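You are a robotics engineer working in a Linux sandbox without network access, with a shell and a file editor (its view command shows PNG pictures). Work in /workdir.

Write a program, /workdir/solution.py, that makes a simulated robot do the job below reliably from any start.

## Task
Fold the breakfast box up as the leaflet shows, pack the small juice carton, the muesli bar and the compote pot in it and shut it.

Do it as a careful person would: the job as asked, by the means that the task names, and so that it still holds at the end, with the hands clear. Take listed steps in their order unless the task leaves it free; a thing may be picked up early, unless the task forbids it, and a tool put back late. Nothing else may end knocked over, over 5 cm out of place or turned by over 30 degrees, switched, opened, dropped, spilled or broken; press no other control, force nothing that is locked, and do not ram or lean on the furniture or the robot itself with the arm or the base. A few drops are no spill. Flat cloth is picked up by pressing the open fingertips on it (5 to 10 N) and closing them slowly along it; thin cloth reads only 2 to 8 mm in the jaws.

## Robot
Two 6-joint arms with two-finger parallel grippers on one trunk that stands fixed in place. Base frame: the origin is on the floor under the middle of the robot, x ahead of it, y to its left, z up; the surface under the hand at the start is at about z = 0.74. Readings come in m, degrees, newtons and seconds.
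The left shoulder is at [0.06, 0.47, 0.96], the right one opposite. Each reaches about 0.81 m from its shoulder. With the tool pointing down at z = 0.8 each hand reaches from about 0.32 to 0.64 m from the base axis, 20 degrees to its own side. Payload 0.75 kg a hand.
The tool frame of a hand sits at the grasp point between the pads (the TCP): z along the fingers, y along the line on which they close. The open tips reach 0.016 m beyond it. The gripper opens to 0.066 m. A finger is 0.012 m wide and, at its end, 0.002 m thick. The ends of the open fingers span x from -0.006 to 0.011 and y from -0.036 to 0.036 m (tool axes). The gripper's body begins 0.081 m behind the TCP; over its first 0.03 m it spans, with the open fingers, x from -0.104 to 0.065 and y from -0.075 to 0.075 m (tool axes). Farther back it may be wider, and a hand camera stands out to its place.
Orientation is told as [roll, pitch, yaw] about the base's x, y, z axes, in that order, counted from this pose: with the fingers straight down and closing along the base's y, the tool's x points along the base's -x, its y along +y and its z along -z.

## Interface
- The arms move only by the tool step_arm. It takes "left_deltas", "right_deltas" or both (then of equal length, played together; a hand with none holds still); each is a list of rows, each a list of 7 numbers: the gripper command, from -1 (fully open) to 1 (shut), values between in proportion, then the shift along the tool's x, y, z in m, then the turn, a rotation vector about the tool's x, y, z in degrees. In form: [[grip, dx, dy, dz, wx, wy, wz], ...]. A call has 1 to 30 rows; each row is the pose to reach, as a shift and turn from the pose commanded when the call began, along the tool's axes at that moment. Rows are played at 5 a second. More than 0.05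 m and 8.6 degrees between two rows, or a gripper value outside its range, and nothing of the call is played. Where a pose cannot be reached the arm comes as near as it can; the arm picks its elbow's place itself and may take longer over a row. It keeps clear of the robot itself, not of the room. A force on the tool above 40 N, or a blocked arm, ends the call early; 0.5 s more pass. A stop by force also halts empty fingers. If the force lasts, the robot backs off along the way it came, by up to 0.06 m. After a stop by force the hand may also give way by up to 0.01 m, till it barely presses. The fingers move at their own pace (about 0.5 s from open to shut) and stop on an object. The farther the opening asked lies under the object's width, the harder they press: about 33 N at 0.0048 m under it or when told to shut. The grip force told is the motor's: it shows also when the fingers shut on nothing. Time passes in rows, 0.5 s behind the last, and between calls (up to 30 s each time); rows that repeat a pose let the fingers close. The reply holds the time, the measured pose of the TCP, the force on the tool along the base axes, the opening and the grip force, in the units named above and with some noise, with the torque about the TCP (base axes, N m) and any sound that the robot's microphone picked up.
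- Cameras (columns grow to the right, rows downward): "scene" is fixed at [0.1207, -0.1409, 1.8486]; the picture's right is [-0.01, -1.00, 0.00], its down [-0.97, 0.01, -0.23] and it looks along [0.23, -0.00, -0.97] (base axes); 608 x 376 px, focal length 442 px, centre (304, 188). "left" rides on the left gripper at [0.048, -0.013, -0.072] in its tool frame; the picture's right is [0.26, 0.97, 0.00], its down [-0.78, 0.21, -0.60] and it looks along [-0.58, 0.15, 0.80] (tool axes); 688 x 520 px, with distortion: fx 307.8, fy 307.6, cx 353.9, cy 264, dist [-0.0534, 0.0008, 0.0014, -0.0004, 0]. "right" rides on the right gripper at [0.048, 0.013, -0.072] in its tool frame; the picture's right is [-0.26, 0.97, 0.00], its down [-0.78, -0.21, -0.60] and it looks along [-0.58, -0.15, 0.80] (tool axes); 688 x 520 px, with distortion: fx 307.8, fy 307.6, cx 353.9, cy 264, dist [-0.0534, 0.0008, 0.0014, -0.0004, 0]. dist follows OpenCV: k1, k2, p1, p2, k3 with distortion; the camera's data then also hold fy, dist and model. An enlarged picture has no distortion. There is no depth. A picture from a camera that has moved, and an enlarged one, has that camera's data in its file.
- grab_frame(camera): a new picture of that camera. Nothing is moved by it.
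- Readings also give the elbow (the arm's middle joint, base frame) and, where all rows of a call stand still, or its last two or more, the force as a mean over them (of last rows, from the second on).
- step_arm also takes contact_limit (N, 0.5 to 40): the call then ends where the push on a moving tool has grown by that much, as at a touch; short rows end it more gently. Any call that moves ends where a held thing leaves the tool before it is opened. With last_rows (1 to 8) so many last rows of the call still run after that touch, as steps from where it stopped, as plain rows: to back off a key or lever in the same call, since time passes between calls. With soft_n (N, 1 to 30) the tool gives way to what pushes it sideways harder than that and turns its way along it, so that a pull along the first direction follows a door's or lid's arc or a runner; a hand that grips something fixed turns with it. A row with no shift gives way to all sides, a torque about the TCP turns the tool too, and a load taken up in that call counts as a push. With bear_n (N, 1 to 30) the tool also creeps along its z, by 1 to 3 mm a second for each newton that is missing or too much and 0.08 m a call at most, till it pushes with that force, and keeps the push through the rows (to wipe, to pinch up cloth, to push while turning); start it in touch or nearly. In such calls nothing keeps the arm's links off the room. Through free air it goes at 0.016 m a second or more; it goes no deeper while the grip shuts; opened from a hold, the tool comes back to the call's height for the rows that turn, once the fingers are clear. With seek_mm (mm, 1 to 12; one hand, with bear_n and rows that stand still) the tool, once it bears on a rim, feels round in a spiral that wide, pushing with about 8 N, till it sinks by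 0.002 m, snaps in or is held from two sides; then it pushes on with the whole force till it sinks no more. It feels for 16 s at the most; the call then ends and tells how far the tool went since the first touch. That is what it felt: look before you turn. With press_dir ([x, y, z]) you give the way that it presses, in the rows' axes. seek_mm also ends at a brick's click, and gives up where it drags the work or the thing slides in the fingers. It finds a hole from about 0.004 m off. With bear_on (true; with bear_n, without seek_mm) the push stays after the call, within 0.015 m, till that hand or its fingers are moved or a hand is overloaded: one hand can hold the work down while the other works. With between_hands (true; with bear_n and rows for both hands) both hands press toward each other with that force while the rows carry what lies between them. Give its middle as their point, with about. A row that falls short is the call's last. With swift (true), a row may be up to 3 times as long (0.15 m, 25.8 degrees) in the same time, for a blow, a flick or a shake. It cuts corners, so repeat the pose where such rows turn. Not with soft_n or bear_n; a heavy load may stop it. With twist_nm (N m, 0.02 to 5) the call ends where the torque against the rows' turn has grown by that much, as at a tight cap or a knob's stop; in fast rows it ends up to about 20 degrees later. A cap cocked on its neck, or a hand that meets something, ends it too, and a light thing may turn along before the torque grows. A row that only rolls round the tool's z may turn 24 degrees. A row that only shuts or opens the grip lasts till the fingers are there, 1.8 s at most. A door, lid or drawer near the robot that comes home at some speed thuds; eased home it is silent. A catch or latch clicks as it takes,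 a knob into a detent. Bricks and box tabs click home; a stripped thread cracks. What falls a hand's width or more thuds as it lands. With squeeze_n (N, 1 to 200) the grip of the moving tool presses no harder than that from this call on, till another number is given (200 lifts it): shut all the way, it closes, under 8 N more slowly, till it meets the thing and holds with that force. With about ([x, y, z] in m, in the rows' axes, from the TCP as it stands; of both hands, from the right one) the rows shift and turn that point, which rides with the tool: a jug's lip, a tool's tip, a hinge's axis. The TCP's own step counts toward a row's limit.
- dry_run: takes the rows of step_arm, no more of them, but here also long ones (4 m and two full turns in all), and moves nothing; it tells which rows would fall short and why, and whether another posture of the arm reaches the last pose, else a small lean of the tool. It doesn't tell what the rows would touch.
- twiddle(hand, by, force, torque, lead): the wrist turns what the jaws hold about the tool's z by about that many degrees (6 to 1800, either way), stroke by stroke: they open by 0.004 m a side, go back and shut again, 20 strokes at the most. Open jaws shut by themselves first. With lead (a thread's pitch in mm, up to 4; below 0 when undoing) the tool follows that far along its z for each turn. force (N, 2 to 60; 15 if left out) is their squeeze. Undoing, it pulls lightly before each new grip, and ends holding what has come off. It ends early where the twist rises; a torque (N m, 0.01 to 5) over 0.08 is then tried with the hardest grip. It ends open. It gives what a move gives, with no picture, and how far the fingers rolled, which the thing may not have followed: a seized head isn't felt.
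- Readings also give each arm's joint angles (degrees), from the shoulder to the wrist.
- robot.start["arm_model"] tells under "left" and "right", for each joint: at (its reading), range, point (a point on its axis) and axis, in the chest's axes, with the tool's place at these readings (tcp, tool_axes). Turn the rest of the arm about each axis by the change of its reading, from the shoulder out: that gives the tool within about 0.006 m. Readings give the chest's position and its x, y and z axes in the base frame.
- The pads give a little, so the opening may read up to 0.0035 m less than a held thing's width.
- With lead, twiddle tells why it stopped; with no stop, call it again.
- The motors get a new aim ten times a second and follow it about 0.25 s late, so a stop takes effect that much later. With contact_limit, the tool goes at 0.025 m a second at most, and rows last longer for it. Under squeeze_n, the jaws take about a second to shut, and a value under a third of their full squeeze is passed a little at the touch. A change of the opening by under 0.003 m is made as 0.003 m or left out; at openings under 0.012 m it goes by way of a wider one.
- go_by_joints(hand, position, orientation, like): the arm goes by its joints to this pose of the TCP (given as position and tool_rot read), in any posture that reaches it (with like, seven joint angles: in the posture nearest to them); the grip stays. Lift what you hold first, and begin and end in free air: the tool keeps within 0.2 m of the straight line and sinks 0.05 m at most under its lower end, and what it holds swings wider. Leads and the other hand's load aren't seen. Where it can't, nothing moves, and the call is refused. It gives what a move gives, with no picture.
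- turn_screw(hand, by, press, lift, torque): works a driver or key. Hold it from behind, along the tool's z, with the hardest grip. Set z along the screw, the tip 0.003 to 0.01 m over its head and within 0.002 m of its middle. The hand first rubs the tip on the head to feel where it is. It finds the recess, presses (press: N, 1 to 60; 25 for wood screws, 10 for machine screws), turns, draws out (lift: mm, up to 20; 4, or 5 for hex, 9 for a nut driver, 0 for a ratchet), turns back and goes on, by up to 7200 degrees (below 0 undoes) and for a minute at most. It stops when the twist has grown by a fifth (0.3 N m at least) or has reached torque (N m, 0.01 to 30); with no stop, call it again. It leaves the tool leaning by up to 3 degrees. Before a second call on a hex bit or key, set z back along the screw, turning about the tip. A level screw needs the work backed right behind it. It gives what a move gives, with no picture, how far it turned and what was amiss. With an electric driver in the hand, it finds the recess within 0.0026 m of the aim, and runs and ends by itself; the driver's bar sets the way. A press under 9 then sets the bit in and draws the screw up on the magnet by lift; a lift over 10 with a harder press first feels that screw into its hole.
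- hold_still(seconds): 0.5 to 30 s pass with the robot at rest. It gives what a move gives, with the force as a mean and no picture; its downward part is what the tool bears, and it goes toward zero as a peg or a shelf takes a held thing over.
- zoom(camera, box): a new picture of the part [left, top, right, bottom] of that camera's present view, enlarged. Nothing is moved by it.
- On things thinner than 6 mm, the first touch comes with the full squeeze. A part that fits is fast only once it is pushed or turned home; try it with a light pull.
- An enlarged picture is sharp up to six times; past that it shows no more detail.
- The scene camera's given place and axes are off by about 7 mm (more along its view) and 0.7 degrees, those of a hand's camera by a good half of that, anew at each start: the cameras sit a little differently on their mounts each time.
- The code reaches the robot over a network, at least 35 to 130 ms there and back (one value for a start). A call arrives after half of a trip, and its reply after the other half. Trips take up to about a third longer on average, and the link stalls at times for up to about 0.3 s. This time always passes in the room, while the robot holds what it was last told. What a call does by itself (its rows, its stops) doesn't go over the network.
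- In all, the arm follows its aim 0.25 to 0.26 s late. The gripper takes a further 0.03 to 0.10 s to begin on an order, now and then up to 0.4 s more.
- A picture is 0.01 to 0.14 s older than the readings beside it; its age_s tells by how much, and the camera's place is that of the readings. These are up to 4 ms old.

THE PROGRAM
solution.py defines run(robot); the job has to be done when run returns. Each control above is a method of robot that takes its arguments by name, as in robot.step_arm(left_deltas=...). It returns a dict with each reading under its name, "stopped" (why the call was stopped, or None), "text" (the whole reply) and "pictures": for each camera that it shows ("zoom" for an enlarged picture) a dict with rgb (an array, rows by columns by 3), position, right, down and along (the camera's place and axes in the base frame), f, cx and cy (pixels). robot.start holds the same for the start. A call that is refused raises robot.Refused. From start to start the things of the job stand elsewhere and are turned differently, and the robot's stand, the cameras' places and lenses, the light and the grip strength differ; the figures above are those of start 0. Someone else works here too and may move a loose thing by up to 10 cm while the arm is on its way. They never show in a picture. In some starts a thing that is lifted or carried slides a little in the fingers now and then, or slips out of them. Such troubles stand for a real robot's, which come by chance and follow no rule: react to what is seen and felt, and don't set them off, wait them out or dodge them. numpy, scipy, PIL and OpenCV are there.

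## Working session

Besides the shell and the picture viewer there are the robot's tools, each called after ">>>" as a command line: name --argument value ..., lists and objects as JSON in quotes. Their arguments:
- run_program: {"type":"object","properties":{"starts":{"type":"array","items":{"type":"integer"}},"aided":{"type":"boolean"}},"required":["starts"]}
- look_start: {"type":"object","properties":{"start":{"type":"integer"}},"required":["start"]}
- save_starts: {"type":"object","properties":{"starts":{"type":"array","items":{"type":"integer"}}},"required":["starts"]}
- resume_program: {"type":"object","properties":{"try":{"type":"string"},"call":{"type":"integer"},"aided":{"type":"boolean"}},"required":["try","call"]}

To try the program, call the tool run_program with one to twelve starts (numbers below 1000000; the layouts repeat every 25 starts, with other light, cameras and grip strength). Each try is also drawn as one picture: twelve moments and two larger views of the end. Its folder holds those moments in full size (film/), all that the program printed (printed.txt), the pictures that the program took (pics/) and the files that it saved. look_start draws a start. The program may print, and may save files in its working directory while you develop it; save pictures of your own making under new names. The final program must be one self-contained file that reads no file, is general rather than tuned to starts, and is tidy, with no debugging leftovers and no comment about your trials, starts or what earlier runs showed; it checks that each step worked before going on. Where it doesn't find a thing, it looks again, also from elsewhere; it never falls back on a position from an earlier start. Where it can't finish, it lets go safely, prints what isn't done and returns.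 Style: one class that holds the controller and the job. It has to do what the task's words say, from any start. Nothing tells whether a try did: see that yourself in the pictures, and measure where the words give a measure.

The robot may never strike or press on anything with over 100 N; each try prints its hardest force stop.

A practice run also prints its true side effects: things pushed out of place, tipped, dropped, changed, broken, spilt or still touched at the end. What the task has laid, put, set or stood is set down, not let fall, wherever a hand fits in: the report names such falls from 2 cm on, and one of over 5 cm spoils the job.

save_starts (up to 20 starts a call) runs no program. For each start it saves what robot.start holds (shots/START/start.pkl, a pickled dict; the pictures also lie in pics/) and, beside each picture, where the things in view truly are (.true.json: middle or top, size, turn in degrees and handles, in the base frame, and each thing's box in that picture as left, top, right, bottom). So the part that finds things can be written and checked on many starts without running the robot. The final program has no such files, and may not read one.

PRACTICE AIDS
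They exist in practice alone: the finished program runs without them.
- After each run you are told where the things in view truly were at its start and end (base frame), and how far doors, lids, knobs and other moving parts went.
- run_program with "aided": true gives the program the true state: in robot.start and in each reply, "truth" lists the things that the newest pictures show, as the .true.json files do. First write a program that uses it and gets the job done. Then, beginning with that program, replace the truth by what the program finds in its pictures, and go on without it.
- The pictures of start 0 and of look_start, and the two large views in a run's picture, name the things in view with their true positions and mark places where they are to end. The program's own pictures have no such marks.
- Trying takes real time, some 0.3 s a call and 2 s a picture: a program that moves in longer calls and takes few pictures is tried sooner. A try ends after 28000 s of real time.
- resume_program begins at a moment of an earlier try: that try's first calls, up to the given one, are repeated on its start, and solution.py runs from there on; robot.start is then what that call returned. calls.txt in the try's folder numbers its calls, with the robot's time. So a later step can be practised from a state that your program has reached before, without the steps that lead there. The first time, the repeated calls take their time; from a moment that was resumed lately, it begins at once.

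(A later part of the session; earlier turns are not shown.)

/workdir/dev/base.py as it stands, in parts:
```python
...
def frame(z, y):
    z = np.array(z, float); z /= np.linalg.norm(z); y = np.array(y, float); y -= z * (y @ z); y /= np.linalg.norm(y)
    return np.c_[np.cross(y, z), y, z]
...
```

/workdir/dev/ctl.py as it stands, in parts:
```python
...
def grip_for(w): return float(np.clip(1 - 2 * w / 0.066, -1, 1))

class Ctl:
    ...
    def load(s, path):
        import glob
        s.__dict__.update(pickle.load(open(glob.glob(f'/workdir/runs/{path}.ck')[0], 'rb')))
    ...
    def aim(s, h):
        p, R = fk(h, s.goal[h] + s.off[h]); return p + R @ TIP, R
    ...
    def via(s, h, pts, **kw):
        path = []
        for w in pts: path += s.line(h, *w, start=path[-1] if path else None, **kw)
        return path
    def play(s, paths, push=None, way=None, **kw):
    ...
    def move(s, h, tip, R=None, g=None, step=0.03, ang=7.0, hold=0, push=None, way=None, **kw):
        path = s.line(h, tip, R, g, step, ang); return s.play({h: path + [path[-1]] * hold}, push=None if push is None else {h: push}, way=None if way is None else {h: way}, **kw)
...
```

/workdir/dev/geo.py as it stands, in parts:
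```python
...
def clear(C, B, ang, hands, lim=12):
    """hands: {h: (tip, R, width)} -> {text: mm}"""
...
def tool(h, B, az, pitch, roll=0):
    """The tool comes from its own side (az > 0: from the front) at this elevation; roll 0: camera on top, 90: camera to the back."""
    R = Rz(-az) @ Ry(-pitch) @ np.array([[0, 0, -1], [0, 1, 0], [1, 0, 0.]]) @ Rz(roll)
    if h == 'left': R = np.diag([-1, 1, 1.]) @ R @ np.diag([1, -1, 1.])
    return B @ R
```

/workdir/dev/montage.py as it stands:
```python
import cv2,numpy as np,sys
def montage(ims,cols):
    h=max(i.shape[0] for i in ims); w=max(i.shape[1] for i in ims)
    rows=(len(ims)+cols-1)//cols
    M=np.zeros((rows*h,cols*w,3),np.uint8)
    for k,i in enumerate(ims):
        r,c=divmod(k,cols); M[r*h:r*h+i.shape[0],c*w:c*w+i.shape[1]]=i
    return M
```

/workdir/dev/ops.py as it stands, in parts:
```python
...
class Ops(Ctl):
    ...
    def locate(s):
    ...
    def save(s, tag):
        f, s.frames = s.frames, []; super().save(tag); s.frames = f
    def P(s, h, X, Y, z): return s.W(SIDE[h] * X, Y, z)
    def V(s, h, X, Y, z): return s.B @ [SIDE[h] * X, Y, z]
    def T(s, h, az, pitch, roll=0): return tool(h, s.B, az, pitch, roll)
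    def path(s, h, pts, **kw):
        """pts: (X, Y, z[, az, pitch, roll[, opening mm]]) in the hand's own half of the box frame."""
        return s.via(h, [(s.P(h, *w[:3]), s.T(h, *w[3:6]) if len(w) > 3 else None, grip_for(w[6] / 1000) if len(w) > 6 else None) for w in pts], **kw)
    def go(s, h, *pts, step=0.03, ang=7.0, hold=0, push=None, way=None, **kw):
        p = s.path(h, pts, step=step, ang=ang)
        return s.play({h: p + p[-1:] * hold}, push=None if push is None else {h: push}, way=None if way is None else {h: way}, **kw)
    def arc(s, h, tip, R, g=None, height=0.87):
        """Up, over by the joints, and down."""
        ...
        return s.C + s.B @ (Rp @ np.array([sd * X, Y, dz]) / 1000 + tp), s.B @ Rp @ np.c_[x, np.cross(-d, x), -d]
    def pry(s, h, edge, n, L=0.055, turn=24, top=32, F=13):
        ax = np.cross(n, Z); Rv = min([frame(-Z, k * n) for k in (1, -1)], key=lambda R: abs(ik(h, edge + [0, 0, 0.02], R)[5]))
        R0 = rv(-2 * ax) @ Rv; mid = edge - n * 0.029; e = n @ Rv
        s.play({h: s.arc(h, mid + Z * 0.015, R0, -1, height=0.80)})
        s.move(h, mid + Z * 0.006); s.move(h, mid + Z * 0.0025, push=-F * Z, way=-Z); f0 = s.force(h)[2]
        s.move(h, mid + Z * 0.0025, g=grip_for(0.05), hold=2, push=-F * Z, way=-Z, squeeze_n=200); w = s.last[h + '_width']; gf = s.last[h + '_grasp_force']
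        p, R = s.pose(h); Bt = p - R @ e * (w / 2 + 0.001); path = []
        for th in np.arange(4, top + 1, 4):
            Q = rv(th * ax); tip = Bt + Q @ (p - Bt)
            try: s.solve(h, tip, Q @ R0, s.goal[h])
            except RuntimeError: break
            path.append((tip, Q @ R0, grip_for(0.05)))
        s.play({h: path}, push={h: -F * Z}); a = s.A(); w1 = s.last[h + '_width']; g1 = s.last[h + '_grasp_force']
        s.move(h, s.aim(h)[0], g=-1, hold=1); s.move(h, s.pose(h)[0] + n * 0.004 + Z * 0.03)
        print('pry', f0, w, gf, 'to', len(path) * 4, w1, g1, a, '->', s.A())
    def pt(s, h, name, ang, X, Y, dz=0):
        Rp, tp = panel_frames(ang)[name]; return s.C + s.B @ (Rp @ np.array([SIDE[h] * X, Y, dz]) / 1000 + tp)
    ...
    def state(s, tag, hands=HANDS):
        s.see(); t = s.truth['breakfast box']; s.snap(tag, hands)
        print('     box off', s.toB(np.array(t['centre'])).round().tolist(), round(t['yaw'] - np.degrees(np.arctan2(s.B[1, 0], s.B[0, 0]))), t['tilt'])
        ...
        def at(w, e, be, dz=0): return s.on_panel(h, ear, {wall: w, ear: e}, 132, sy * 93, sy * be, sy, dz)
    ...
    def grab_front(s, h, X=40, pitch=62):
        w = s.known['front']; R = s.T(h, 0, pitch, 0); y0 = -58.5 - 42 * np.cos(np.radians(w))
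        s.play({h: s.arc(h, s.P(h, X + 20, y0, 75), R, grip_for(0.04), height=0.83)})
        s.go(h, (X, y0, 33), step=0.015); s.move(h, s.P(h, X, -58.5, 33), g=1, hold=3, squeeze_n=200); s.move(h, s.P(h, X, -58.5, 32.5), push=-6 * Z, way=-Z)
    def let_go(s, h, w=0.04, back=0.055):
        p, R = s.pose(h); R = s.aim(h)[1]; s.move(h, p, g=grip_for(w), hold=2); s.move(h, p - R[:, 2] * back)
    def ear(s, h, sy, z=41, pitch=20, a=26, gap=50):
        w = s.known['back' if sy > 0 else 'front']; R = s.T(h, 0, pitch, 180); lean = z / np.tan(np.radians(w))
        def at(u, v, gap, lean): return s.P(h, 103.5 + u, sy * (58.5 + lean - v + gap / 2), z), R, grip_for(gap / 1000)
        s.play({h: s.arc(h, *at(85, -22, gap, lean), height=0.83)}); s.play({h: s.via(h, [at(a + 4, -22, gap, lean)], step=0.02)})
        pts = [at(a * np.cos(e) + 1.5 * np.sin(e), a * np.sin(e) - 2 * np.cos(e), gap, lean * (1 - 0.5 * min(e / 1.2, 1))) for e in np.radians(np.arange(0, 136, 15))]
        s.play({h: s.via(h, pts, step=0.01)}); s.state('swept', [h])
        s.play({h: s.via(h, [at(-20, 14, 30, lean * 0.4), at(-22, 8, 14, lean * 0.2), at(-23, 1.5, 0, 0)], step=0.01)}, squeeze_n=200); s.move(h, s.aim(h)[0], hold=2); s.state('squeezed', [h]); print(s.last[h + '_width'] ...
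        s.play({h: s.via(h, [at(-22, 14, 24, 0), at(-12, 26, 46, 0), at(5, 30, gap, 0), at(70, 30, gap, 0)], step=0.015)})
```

```bash
cd /workdir/dev; cat > t4.py <<'EOF'
from t2 import *
B=Rz(-90)
for xc,yc in ((0.39,0),(0.39,0.04),(0.42,0)):
  C=np.array([xc,yc,0.74])
  for sy,pitch,roll in ((1,20,180),(-1,45,0)):
    print(xc,yc,sy)
    for u,v,gap,e in ((85,-22,50,0),(30,-22,50,0),(0,26,50,90),(-20,20,50,135),(-23,1.5,0,172)):
        w=70 if e<100 and sy>0 else 88; lean=41/np.tan(np.radians(w))
        tip=C+B@np.array([103.5+u,sy*(58.5+lean-v+gap/2),41])/1000; R=tool('right',B,0,pitch,roll)
        ang={'back':w,'front':90,'Rbear':e if sy>0 else 0,'Rfear':e if sy<0 else 90}
        c=clear(C,B,ang,{'right':(tip,R,gap/1000)},lim=8); c={k:v for k,v in c.items() if not(k[2]=='f' and ('ear' in k))}
        print('  ',u,v,ik('right',tip-R@TIP,R).round(),c)
EOF
python3 t4.py
```

```text
0.39 0 1
   85 -22 [  10.   52.   90.   85.   68. -140.] {'r.rail|leaf': -3}
   30 -22 [  17.   54.   86.   89.   64. -137.] {'r.rail|leaf': -3}
   0 26 [  22.   50.   96.   97.   61. -144.] {'r.f-|Rwing': 6, 'r.f-b|Rwing': 5}
   -20 20 [  25.   50.   96.   99.   60. -144.] {'r.d405|Rwing': 2}
   -23 1.5 [  26.   50.   97.  100.   59. -145.] {'r.f+|back': 0, 'r.f+|lid': 1, 'r.f+|Rwing': 1, 'r.f+b|Rwing': 2, 'r.f-|back': -1, 'r.f-|lid': -1, 'r.f-|Rwing': -1, 'r.f-b|Rwing': -1, 'r.d405|Rwing': 0}
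0.39 0 -1
   85 -22 [ 30.  21. 141. 101.  39.  25.] {}
   30 -22 [ 39.  24. 134. 105.  35.  30.] {}
   0 26 [ 38.  29. 122.  94.  34.  43.] {}
   -20 20 [ 41.  30. 120.  95.  32.  45.] {}
   -23 1.5 [ 41.  30. 118.  93.  32.  47.] {'r.f+|front': -1, 'r.f-|front': -1}
0.39 0.04 1
   85 -22 [  15.   53.   87.   88.   65. -138.] {'r.rail|leaf': -3}
   30 -22 [  21.   56.   82.   91.   61. -134.] {'r.rail|leaf': -3}
   0 26 [  27.   52.   92.   99.   58. -141.] {'r.f-|Rwing': 6, 'r.f-b|Rwing': 5}
   -20 20 [  30.   52.   91.  101.   56. -141.] {'r.d405|Rwing': 2}
   -23 1.5 [  30.   52.   92.  103.   56. -142.] {'r.f+|back': 0, 'r.f+|lid': 1, 'r.f+|Rwing': 1, 'r.f+b|Rwing': 2, 'r.f-|back': -1, 'r.f-|lid': -1, 'r.f-|Rwing': -1, 'r.f-b|Rwing': -1, 'r.d405|Rwing': 0}
0.39 0.04 -1
   85 -22 [ 37.  23. 136. 105.  36.  29.] {}
   30 -22 [ 45.  26. 128. 106.  32.  35.] {}
   0 26 [ 43.  32. 116.  93.  31.  50.] {}
   -20 20 [ 46.  33. 113.  93.  30.  52.] {}
   -23 1.5 [ 45.  33. 112.  91.  30.  54.] {'r.f+|front': -1, 'r.f-|front': -1}
0.42 0 1
   85 -22 [   9.   56.   81.   83.   69. -134.] {'r.f-|leaf': -11, 'r.f-b|leaf': -13, 'r.rail|leaf': -33, 'r.cam|leaf': -1, 'r.body|leaf': 7}
   30 -22 [  16.   58.   77.   86.   65. -131.] {'r.f-|leaf': -11, 'r.f-b|leaf': -13, 'r.rail|leaf': -33, 'r.cam|leaf': -1, 'r.body|leaf': 7}
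   0 26 [  21.   53.   88.   93.   62. -139.] {'r.f-|Rwing': 6, 'r.f-b|Rwing': 5}
   -20 20 [  23.   53.   88.   95.   60. -139.] {'r.d405|Rwing': 2}
   -23 1.5 [  24.   53.   90.   96.   60. -140.] {'r.f+|back': 0, 'r.f+|lid': 1, 'r.f+|Rwing': 1, 'r.f+b|Rwing': 2, 'r.f-|back': -1, 'r.f-|lid': -1, 'r.f-|Rwing': -1, 'r.f-b|Rwing': -1, 'r.d405|Rwing': 0}
0.42 0 -1
   85 -22 [ 27.  23. 135.  94.  39.  31.] {}
   30 -22 [ 36.  26. 129.  98.  35.  36.] {}
   0 26 [ 35.  31. 116.  87.  35.  49.] {}
   -20 20 [ 38.  32. 115.  88.  34.  51.] {}
   -23 1.5 [ 38.  33. 113.  86.  34.  53.] {'r.f+|front': -1, 'r.f-|front': -1}
```

```bash
cd /workdir; python3 - <<'EOF'
p='dev/ops.py'; t=open(p).read()
t=t.replace("def ear(s, h, sy, z=41, pitch=20, a=26, gap=50):","def ear(s, h, sy, z=41, a=26, gap=50):")
t=t.replace("R = s.T(h, 0, pitch, 180); lean","R = s.T(h, 0, 20, 180) if sy > 0 else s.T(h, 0, 42, 0); lean")
t=t.replace("*at(85, -22, gap, lean), height=0.83)}); s.play({h: s.via(h, [at(a + 4, -22, gap, lean)]","*at(85, -16, 20, lean), height=0.83)}); s.play({h: s.via(h, [at(a + 4, -16, 20, lean)]")
t=t.replace("- 2 * np.cos(e), gap, lean","- 2 * np.cos(e), min(gap, 20 + 30 * e), lean")
open(p,'w').write(t)
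EOF
cat > solution.py <<'EOF'
import sys; sys.path.insert(0,'/workdir/dev')
from ops import *
def run(robot):
    s=Ops(robot); s.load('034*/C'); s.locate()
    for h,g in (('right','left'),('left','right')):
        s.grab_front(g); s.locate()
        if h=='right':
            p,R=s.aim(g); C,B=np.array([0.38,0,0.74]),Rz(-90); s.move(g,C+B@s.B.T@(p-s.C),B@s.B.T@R,step=0.01,ang=3); s.C,s.B=C,B; s.locate()
        for sy in (-1,1): s.ear(h,sy); s.locate()
        s.go(h,(230,0,110))
        if h=='right': s.let_go(g); s.go(g,(200,-40,120))
    s.save('D')
EOF
```

```text
(no output)
```

>>> resume_program --try "034_start14" --call 190 --aided true

```text
start 14: the program ran to its end; ended at 340 s after 138 calls; force stops 0; side effects: takeaway front is still touched; picture: runs/035_start14/film.png
truly, at the start (base frame, m): breakfast box middle [0.292, 0.058, 0.741], turned -88.0 degrees; small juice carton middle [0.486, -0.257, 0.756], turned 114.0 degrees; breakfast box inside top [0.296, 0.058, 0.742], turned -88.0 degrees; muesli bar middle [0.459, 0.269, 0.749], turned 77.0 degrees; compote pot middle [0.666, -0.156, 0.757], turned 39.0 degrees; breakfast box right outer wall middle [0.297, -0.077, 0.741], turned to 0.0 degrees (shut 90.0, open 0.0); breakfast box right wall top middle [0.298, -0.108, 0.741], turned to 0.0 degrees (shut 90.0, open 0.0); breakfast box left outer wall middle [0.288, 0.193, 0.741], turned to 0.0 degrees (shut 90.0, open 0.0); breakfast box right inner wall middle [0.299, -0.139, 0.741], turned to 0.0 degrees (shut 90.0, open 0.0); breakfast box right front ear middle [0.211, -0.074, 0.741], turned to -0.0 degrees (shut 90.0, open 0.0); breakfast box left back ear middle [0.374, 0.19, 0.741], turned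 to 0.0 degrees (shut 90.0, open 0.0); breakfast box left wall top middle [0.287, 0.224, 0.741], turned to 0.0 degrees (shut 90.0, open 0.0); breakfast box left inner wall middle [0.286, 0.255, 0.741], turned to 0.0 degrees (shut 90.0, open 0.0); breakfast box right back ear middle [0.383, -0.069, 0.741], turned to 0.0 degrees (shut 90.0, open 0.0); breakfast box left front ear middle [0.202, 0.184, 0.741], turned to -0.0 degrees (shut 90.0, open 0.0); breakfast box back wall middle [0.38, 0.061, 0.741], turned to -0.0 degrees (shut 90.0, open 0.0)
truly, at the end (base frame, m): breakfast box middle [0.383, 0.003, 0.741], turned -90.0 degrees; breakfast box inside top [0.387, 0.003, 0.742], turned -90.0 degrees; muesli bar middle [0.332, 0.45, 0.749], turned 180.0 degrees; compote pot middle [0.442, -0.453, 0.757], turned 19.0 degrees; breakfast box front wall middle [0.325, 0.003, 0.77], turned to 90.1 degrees (shut 90.0, open 0.0); breakfast box right front ear middle [0.351, -0.097, 0.768], turned to 96.4 degrees (shut 90.0, open 0.0); breakfast box right outer wall middle [0.383, -0.132, 0.741], turned to 0.2 degrees (shut 90.0, open 0.0); breakfast box right back ear middle [0.426, -0.097, 0.775], turned to 96.7 degrees (shut 90.0, open 0.0); breakfast box left inner wall middle [0.383, 0.2, 0.741], turned to 0.1 degrees (shut 90.0, open 0.0); breakfast box back wall middle [0.45, 0.003, 0.769], turned to 72.5 degrees (shut 90.0, open 0.0); breakfast box right wall top middle [0.384, -0.163, 0.741], turned to -0.0 degrees (shut 90.0, open 0.0); breakfast box left wall top middle [0.383, 0.17, 0.741], turned to 0.0 degrees (shut 90.0, open 0.0); breakfast box left front ear middle [0.35, 0.104, 0.768], turned to 96.9 degrees (shut 90.0, open 0.0); breakfast box left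 lid wing middle [0.477, 0.123, 0.853], turned to 1.3 degrees (shut 90.0, open 0.0); breakfast box left outer wall middle [0.383, 0.138, 0.741], turned to 0.1 degrees (shut 90.0, open 0.0); breakfast box right inner wall middle [0.384, -0.194, 0.741], turned to -0.0 degrees (shut 90.0, open 0.0)
truly, parts that move: breakfast box right outer wall turns from 90 (shut) to 0 (open) degrees: 0 at the start, 0 to 2.1 on the way, 0.2 at the end; breakfast box right wall top turns from 90 (shut) to 0 (open) degrees: 0 at the start, 0 to 0 on the way, -0 at the end; breakfast box left outer wall turns from 90 (shut) to 0 (open) degrees: 0 at the start, 0 to 0.2 on the way, 0.1 at the end; breakfast box right inner wall turns from 90 (shut) to 0 (open) degrees: 0 at the start, 0 to 0 on the way, -0 at the end; breakfast box right front ear turns from 90 (shut) to 0 (open) degrees: -0 at the start, -22.2 to 172 on the way, 96.4 at the end; breakfast box left back ear turns from 90 (shut) to 0 (open) degrees: 0 at the start, -1.2 to 172 on the way, 96.9 at the end; breakfast box left wall top turns from 90 (shut) to 0 (open) degrees: 0 at the start, 0 to 0.1 on the way, 0 at the end; breakfast box left inner wall turns from 90 (shut) to 0 (open) degrees: 0 at the start, 0 to 0.1 on the way, 0.1 at the end
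box [  0.4     -0.0048 -95.6564] tilt 0 {'Lbear': -1, 'Lfear': -1, 'back': 70, 'front': 78, 'Rbear': -2, 'Rfear': -3}
box [  0.3979  -0.0047 -95.7271] tilt 0 {'Lbear': -1, 'Lfear': -1, 'back': 68, 'front': 90, 'Rbear': -2, 'Rfear': -2}
box [  0.3821   0.0019 -90.0225] tilt 0 {'Lbear': -1, 'Lfear': -1, 'back': 68, 'front': 90, 'Rbear': -2, 'Rfear': -2}
swept r[ 88 -63  38]F[ 7 -5  5] {'Lbear': -1, 'Lfear': -1, 'back': 68, 'front': 90, 'Rbear': -2, 'Rfear': 140}
     box off [-1.0, 1.0, 1.0] 1 0
squeezed r[ 83 -53  39]F[ 1  3 -5] {'Lbear': -1, 'Lfear': -1, 'back': 68, 'front': 90, 'Rbear': -2, 'Rfear': 172}
     box off [-1.0, 1.0, 1.0] 1 0
0.0039
box [  0.3815   0.002  -89.4753] tilt 0 {'Lbear': -1, 'Lfear': -1, 'back': 68, 'front': 90, 'Rbear': -2, 'Rfear': 96}
swept r[88 73 40]F[ 5 -8  6] {'Lbear': -1, 'Lfear': -1, 'back': 63, 'front': 90, 'Rbear': 118, 'Rfear': 96}
     box off [-0.0, 1.0, 1.0] 0 0
squeezed r[87 62 39]F[ 3  4 -1] {'Lbear': -1, 'Lfear': -1, 'back': 89, 'front': 90, 'Rbear': 172, 'Rfear': 96}
     box off [-1.0, 2.0, 1.0] 0 0
0.0028
box [  0.3826   0.0029 -88.9951] tilt 0 {'Lbear': -1, 'Lfear': -1, 'back': 72, 'front': 90, 'Rwing': 1, 'Rbear': 97, 'Rfear': 96}
box [  0.381    0.0048 -89.1125] tilt 0 {'Lbear': -1, 'Lfear': -1, 'back': 70, 'front': 90, 'Rwing': 1, 'Rbear': 97, 'Rfear': 96}
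swept l[-88 -62  39]F[-7 -4  5] {'Lbear': -1, 'Lfear': 136, 'back': 70, 'front': 90, 'Rwing': 1, 'Rbear': 97, 'Rfear': 96}
     box off [1.0, 1.0, 1.0] -1 0
squeezed l[-85 -54  40]F[-10  -5  10] {'Lbear': -1, 'Lfear': 172, 'back': 70, 'front': 91, 'Rwing': 1, 'Rbear': 97, 'Rfear': 96}
     box off [1.0, 1.0, 1.0] 0 0
0.0036
box [  0.382    0.0039 -89.3887] tilt 0 {'Lbear': -1, 'Lfear': 97, 'back': 70, 'front': 91, 'Rwing': 1, 'Rbear': 97, 'Rfear': 96}
swept l[-88  70  39]F[-6 -8  6] {'Lbear': 120, 'Lfear': 97, 'back': 65, 'front': 90, 'Rwing': 1, 'Rbear': 97, 'Rfear': 96}
     box off [-0.0, -0.0, 1.0] 0 0
squeezed l[-86  61  39]F[-5 -5  0] {'Lbear': 172, 'Lwing': 1, 'Lfear': 97, 'back': 89, 'front': 90, 'Rwing': 1, 'Rbear': 97, 'Rfear': 96}
     box off [1.0, 1.0, 1.0] -1 0
0.0031
box [  0.3831   0.0031 -89.9879] tilt 0 {'Lbear': 97, 'Lwing': 1, 'Lfear': 97, 'back': 72, 'front': 90, 'Rwing': 1, 'Rbear': 97, 'Rfear': 96}
CHECKPOINT D call 328
```

```bash
cd /workdir
python3 - <<'EOF'
p='dev/ops.py'; t=open(p).read()
t=t.replace("def pry(s, h, edge, n, L=0.055, turn=24, top=32, F=13):","def pry(s, h, edge, n, top=32, F=13, Rv=None):")
t=t.replace("ax = np.cross(n, Z); Rv = min([frame(-Z, k * n) for k in (1, -1)], key=lambda R: abs(ik(h, edge + [0, 0, 0.02], R)[5]))","ax = np.cross(n, Z); Rv = s.T(h, 0, 90, -90) if Rv is None else Rv")
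t+='''    def side_at(s, h, ang, c, pitch, gap, finger, off=0.0):
        """finger: +1 the outer (lower) one, -1 the inner one; its tip lies on the inner wall's outside."""
        k = h[0].upper(); R = rv(8 * s.B[:, 0]) @ s.T(h, 0, pitch, 90); e = R[:, 1] * np.sign(R[:, 1] @ s.V(h, 1, 0, -1))
        p = s.pt(h, k + 'in', dict(zip((k + 'out', k + 'top', k + 'in'), ang)), 168.6 + c, -6, -1.5 - off)
        return p - finger * e * gap / 2000, R, grip_for(gap / 1000)
    def raise_side(s, h):
        R = s.T(h, 0, 42, 90); N = s.V(h, -0.67, 0, 0.74); g = grip_for(0.04)
        s.play({h: s.arc(h, s.P(h, 236, -6, 5) + N * 0.02, R, g, height=0.80)}); s.move(h, s.P(h, 215, -6, 5) + N * 0.02, step=0.01); s.state('under', [h])
        for ang, c in (((12, 3, 17), 40), ((25, 6, 18), 36), ((45, 12, 20), 35), ((70, 22, 26), 35), ((82, 32, 33), 35), ((89, 45, 45), 35)):
            s.move(h, *s.side_at(h, ang, c, 42, 40, 1), step=0.01); s.state(ang, [h])
        s.play({h: s.via(h, [s.side_at(h, a, 35, 42, 40, 1, o) for a, o in (((80, 32, 33), 0), ((65, 25, 25), 0), ((45, 20, 20), 10))], step=0.015)}); s.move(h, s.aim(h)[0] + s.V(h, 0.05, 0, 0.02))
    def roll_side(s, h):
        k = h[0].upper(); a0 = [s.known[k + n] for n in ('out', 'top', 'in')]
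        s.move(h, *s.side_at(h, a0, 42, 55, 30, -1, 25)); s.move(h, *s.side_at(h, a0, 42, 55, 30, -1, 3)); s.state('at', [h])
        for ang, pitch, gap in (((70, 28, 28), 62, 50), ((84, 38, 38), 75, 66), ((90, 48, 48), 88, 66), ((91, 60, 60), 90, 66), ((91, 70, 70), 90, 60), ((90, 78, 78), 90, 40)):
            s.move(h, *s.side_at(h, ang, 42, pitch, gap, -1), step=0.01); s.state(ang, [h])
        R = s.aim(h)[1]; s.move(h, s.P(h, 100, -6, 18), R, g=grip_for(0.016)); s.move(h, s.P(h, 103.2, -6, 18), R, g=1, hold=3, squeeze_n=200); s.state('squeezed', [h]); print(s.last[h + '_width'], s.last['text'][-200:])
        s.move(h, s.aim(h)[0], g=grip_for(0.03), hold=2); s.state('open', [h])
'''
open(p,'w').write(t)
EOF
cat > solution.py <<'EOF'
import sys; sys.path.insert(0,'/workdir/dev')
from ops import *
def run(robot):
    s=Ops(robot); s.load('035*/D'); s.locate(); h='left'
    s.known={k:v for k,v in s.known.items()}
    A0=s.A
    s.A=lambda: {k:v for k,v in A0().items() if k[0]!='R' and 'wing' not in k}
    s.pry(h,s.P(h,226,0,0),s.V(h,1,0,0),top=36,Rv=s.T(h,0,90,90))
    s.raise_side(h); s.locate(); del s.A; s.save('E'); s.A=lambda: {k:v for k,v in A0().items() if k[0]!='R' and 'wing' not in k}
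    s.roll_side(h)
EOF
```

```text
(no output)
```

>>> resume_program --try "035_start14" --call 328 --aided true

```text
start 14: the program crashed; ended at 392 s after 81 calls; force stops 0; side effects: takeaway front is still touched; picture: runs/036_start14/film.png
truly, at the start (base frame, m): breakfast box middle [0.292, 0.058, 0.741], turned -88.0 degrees; small juice carton middle [0.486, -0.257, 0.756], turned 114.0 degrees; breakfast box inside top [0.296, 0.058, 0.742], turned -88.0 degrees; muesli bar middle [0.459, 0.269, 0.749], turned 77.0 degrees; compote pot middle [0.666, -0.156, 0.757], turned 39.0 degrees; breakfast box right outer wall middle [0.297, -0.077, 0.741], turned to 0.0 degrees (shut 90.0, open 0.0); breakfast box right wall top middle [0.298, -0.108, 0.741], turned to 0.0 degrees (shut 90.0, open 0.0); breakfast box left outer wall middle [0.288, 0.193, 0.741], turned to 0.0 degrees (shut 90.0, open 0.0); breakfast box right inner wall middle [0.299, -0.139, 0.741], turned to 0.0 degrees (shut 90.0, open 0.0); breakfast box right front ear middle [0.211, -0.074, 0.741], turned to -0.0 degrees (shut 90.0, open 0.0); breakfast box left back ear middle [0.374, 0.19, 0.741], turned to 0.0 degrees (shut 90.0, open 0.0); breakfast box left wall top middle [0.287, 0.224, 0.741], turned to 0.0 degrees (shut 90.0, open 0.0); breakfast box left inner wall middle [0.286, 0.255, 0.741], turned to 0.0 degrees (shut 90.0, open 0.0); breakfast box right back ear middle [0.383, -0.069, 0.741], turned to 0.0 degrees (shut 90.0, open 0.0); breakfast box left front ear middle [0.202, 0.184, 0.741], turned to -0.0 degrees (shut 90.0, open 0.0); breakfast box back wall middle [0.38, 0.061, 0.741], turned to -0.0 degrees (shut 90.0, open 0.0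)
truly, at the end (base frame, m): breakfast box middle [0.383, 0.004, 0.741], turned -90.0 degrees; small juice carton middle [0.299, -0.452, 0.756], turned 0.0 degrees; breakfast box inside top [0.387, 0.004, 0.742], turned -90.0 degrees; muesli bar middle [0.332, 0.45, 0.749], turned 180.0 degrees; compote pot middle [0.442, -0.453, 0.757], turned 19.0 degrees; breakfast box left inner wall middle [0.382, 0.149, 0.817], turned to 27.0 degrees (shut 90.0, open 0.0); breakfast box front wall middle [0.325, 0.004, 0.77], turned to 89.9 degrees (shut 90.0, open 0.0); breakfast box left wall top middle [0.382, 0.149, 0.787], turned to 18.0 degrees (shut 90.0, open 0.0); breakfast box right front ear middle [0.351, -0.097, 0.768], turned to 96.3 degrees (shut 90.0, open 0.0); breakfast box left outer wall middle [0.383, 0.129, 0.763], turned to 48.4 degrees (shut 90.0, open 0.0); breakfast box left front ear middle [0.35, 0.104, 0.768], turned to 96.9 degrees (shut 90.0, open 0.0); breakfast box left back ear middle [0.425, 0.106, 0.775], turned to 95.1 degrees (shut 90.0, open 0.0); breakfast box right outer wall middle [0.384, -0.131, 0.741], turned to 0.2 degrees (shut 90.0, open 0.0); breakfast box right back ear middle [0.426, -0.096, 0.775], turned to 96.7 degrees (shut 90.0, open 0.0); breakfast box left lid wing middle [0.477, 0.124, 0.853], turned to 1.3 degrees (shut 90.0, open 0.0); breakfast box back wall middle [0.451, 0.005, 0.769], turned to 72.4 degrees (shut 90.0, open 0.0)
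truly, parts that move: breakfast box right outer wall turns from 90 (shut) to 0 (open) degrees: 0 at the start, 0 to 0.4 on the way, 0.2 at the end; breakfast box right wall top turns from 90 (shut) to 0 (open) degrees: 0 at the start, 0 to 0 on the way, -0 at the end; breakfast box left outer wall turns from 90 (shut) to 0 (open) degrees: 0 at the start, 0 to 90.6 on the way, 48.4 at the end; breakfast box right inner wall turns from 90 (shut) to 0 (open) degrees: 0 at the start, 0 to 0 on the way, -0 at the end; breakfast box right front ear turns from 90 (shut) to 0 (open) degrees: -0 at the start, -2.6 to 172 on the way, 96.3 at the end; breakfast box left back ear turns from 90 (shut) to 0 (open) degrees: 0 at the start, -1.2 to 172 on the way, 95.1 at the end; breakfast box left wall top turns from 90 (shut) to 0 (open) degrees: 0 at the start, -0.7 to 37.2 on the way, 18 at the end; breakfast box left inner wall turns from 90 (shut) to 0 (open) degrees: 0 at the start, 0 to 55.6 on the way, 27 at the end
'Lfear': 97, 'back': 72, 'front': 90}
     box off [-1.0, -0.0, 1.0] 0 0
(45, 12, 20) l[-149   -7   93]F[-2  0 -7] {'Lin': 27, 'Ltop': 10, 'Lout': 41, 'Lbear': 97, 'Lfear': 97, 'back': 72, 'front': 90}
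     box off [-1.0, -0.0, 1.0] 0 0
(70, 22, 26) l[-99  -9 104]F[-6 -6  3] {'Lin': 20, 'Ltop': 6, 'Lout': 79, 'Lbear': 97, 'Lfear': 97, 'back': 72, 'front': 90}
     box off [-1.0, -0.0, 1.0] 0 0
(82, 32, 33) l[-73  -6  95]F[-9 -6  4] {'Lin': 31, 'Ltop': 20, 'Lout': 91, 'Lbear': 97, 'Lfear': 98, 'back': 72, 'front': 90}
     box off [-1.0, -0.0, 1.0] 0 0
(89, 45, 45) l[-58  -5  79]F[-7 -5  8] {'Lin': 56, 'Ltop': 37, 'Lout': 91, 'Lbear': 96, 'Lfear': 99, 'back': 72, 'front': 90}
     box off [-1.0, -0.0, 1.0] 0 0
box [  0.3831   0.004  -89.7565] tilt 0 {'Lin': 27, 'Ltop': 18, 'Lout': 48, 'Lbear': 95, 'Lfear': 97, 'back': 72, 'front': 90}
CHECKPOINT E call 401
at l[-160   -7   82]F[-5 -7  2] {'Lin': 27, 'Ltop': 18, 'Lout': 48, 'Lbear': 95, 'Lfear': 97, 'back': 72, 'front': 90}
     box off [-0.0, -0.0, 1.0] 0 0
Traceback (most recent call last):
  File "solution.py", line 10, in run
    s.roll_side(h)
    ~~~~~~~~~~~^^^
  File "/workdir/dev/ops.py", line 189, in roll_side
    s.move(h, *s.side_at(h, ang, 42, pitch, gap, -1), step=0.01); s.state(ang, [h])
    ~~~~~~^^^^^^^^^^^^^^^^^^^^^^^^^^^^^^^^^^^^^^^^^^^^^^^^^^^^^^
  File "/workdir/dev/ctl.py", line 119, in move
    path = s.line(h, tip, R, g, step, ang); return s.play({h: path + [path[-1]] * hold}, push=None if push is None else {h: push}, way=None if way is None else {h: way}, **kw)
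                                                   ~~~~~~^^^^^^^^^^^^^^^^^^^^^^^^^^^^^^^^^^^^^^^^^^^^^^^^^^^^^^^^^^^^^^^^^^^^^^^^^^^^^^^^^^^^^^^^^^^^^^^^^^^^^^^^^^^^^^^^^^^^^^
  File "/workdir/dev/ctl.py", line 72, in play
    s.guard(h, tip, R, g); q1 = s.solve(h, tip, R, q); dq = q1 - (q if k or np.abs(qm - q).max() > 1.5 else qm)
                                ~~~~~~~^^^^^^^^^^^^^^
  File "/workdir/dev/ctl.py", line 49, in solve
    if (q < QLIM[:, 0]).any() or (q > QLIM[:, 1]).any(): raise RuntimeError(f'{h} joint limit {q}')
                                                         ^^^^^^^^^^^^^^^^^^^^^^^^^^^^^^^^^^^^^^^^^^
RuntimeError: left joint limit [ 39.8916  19.8403 115.9158  40.519   25.8848 176.5529]
```

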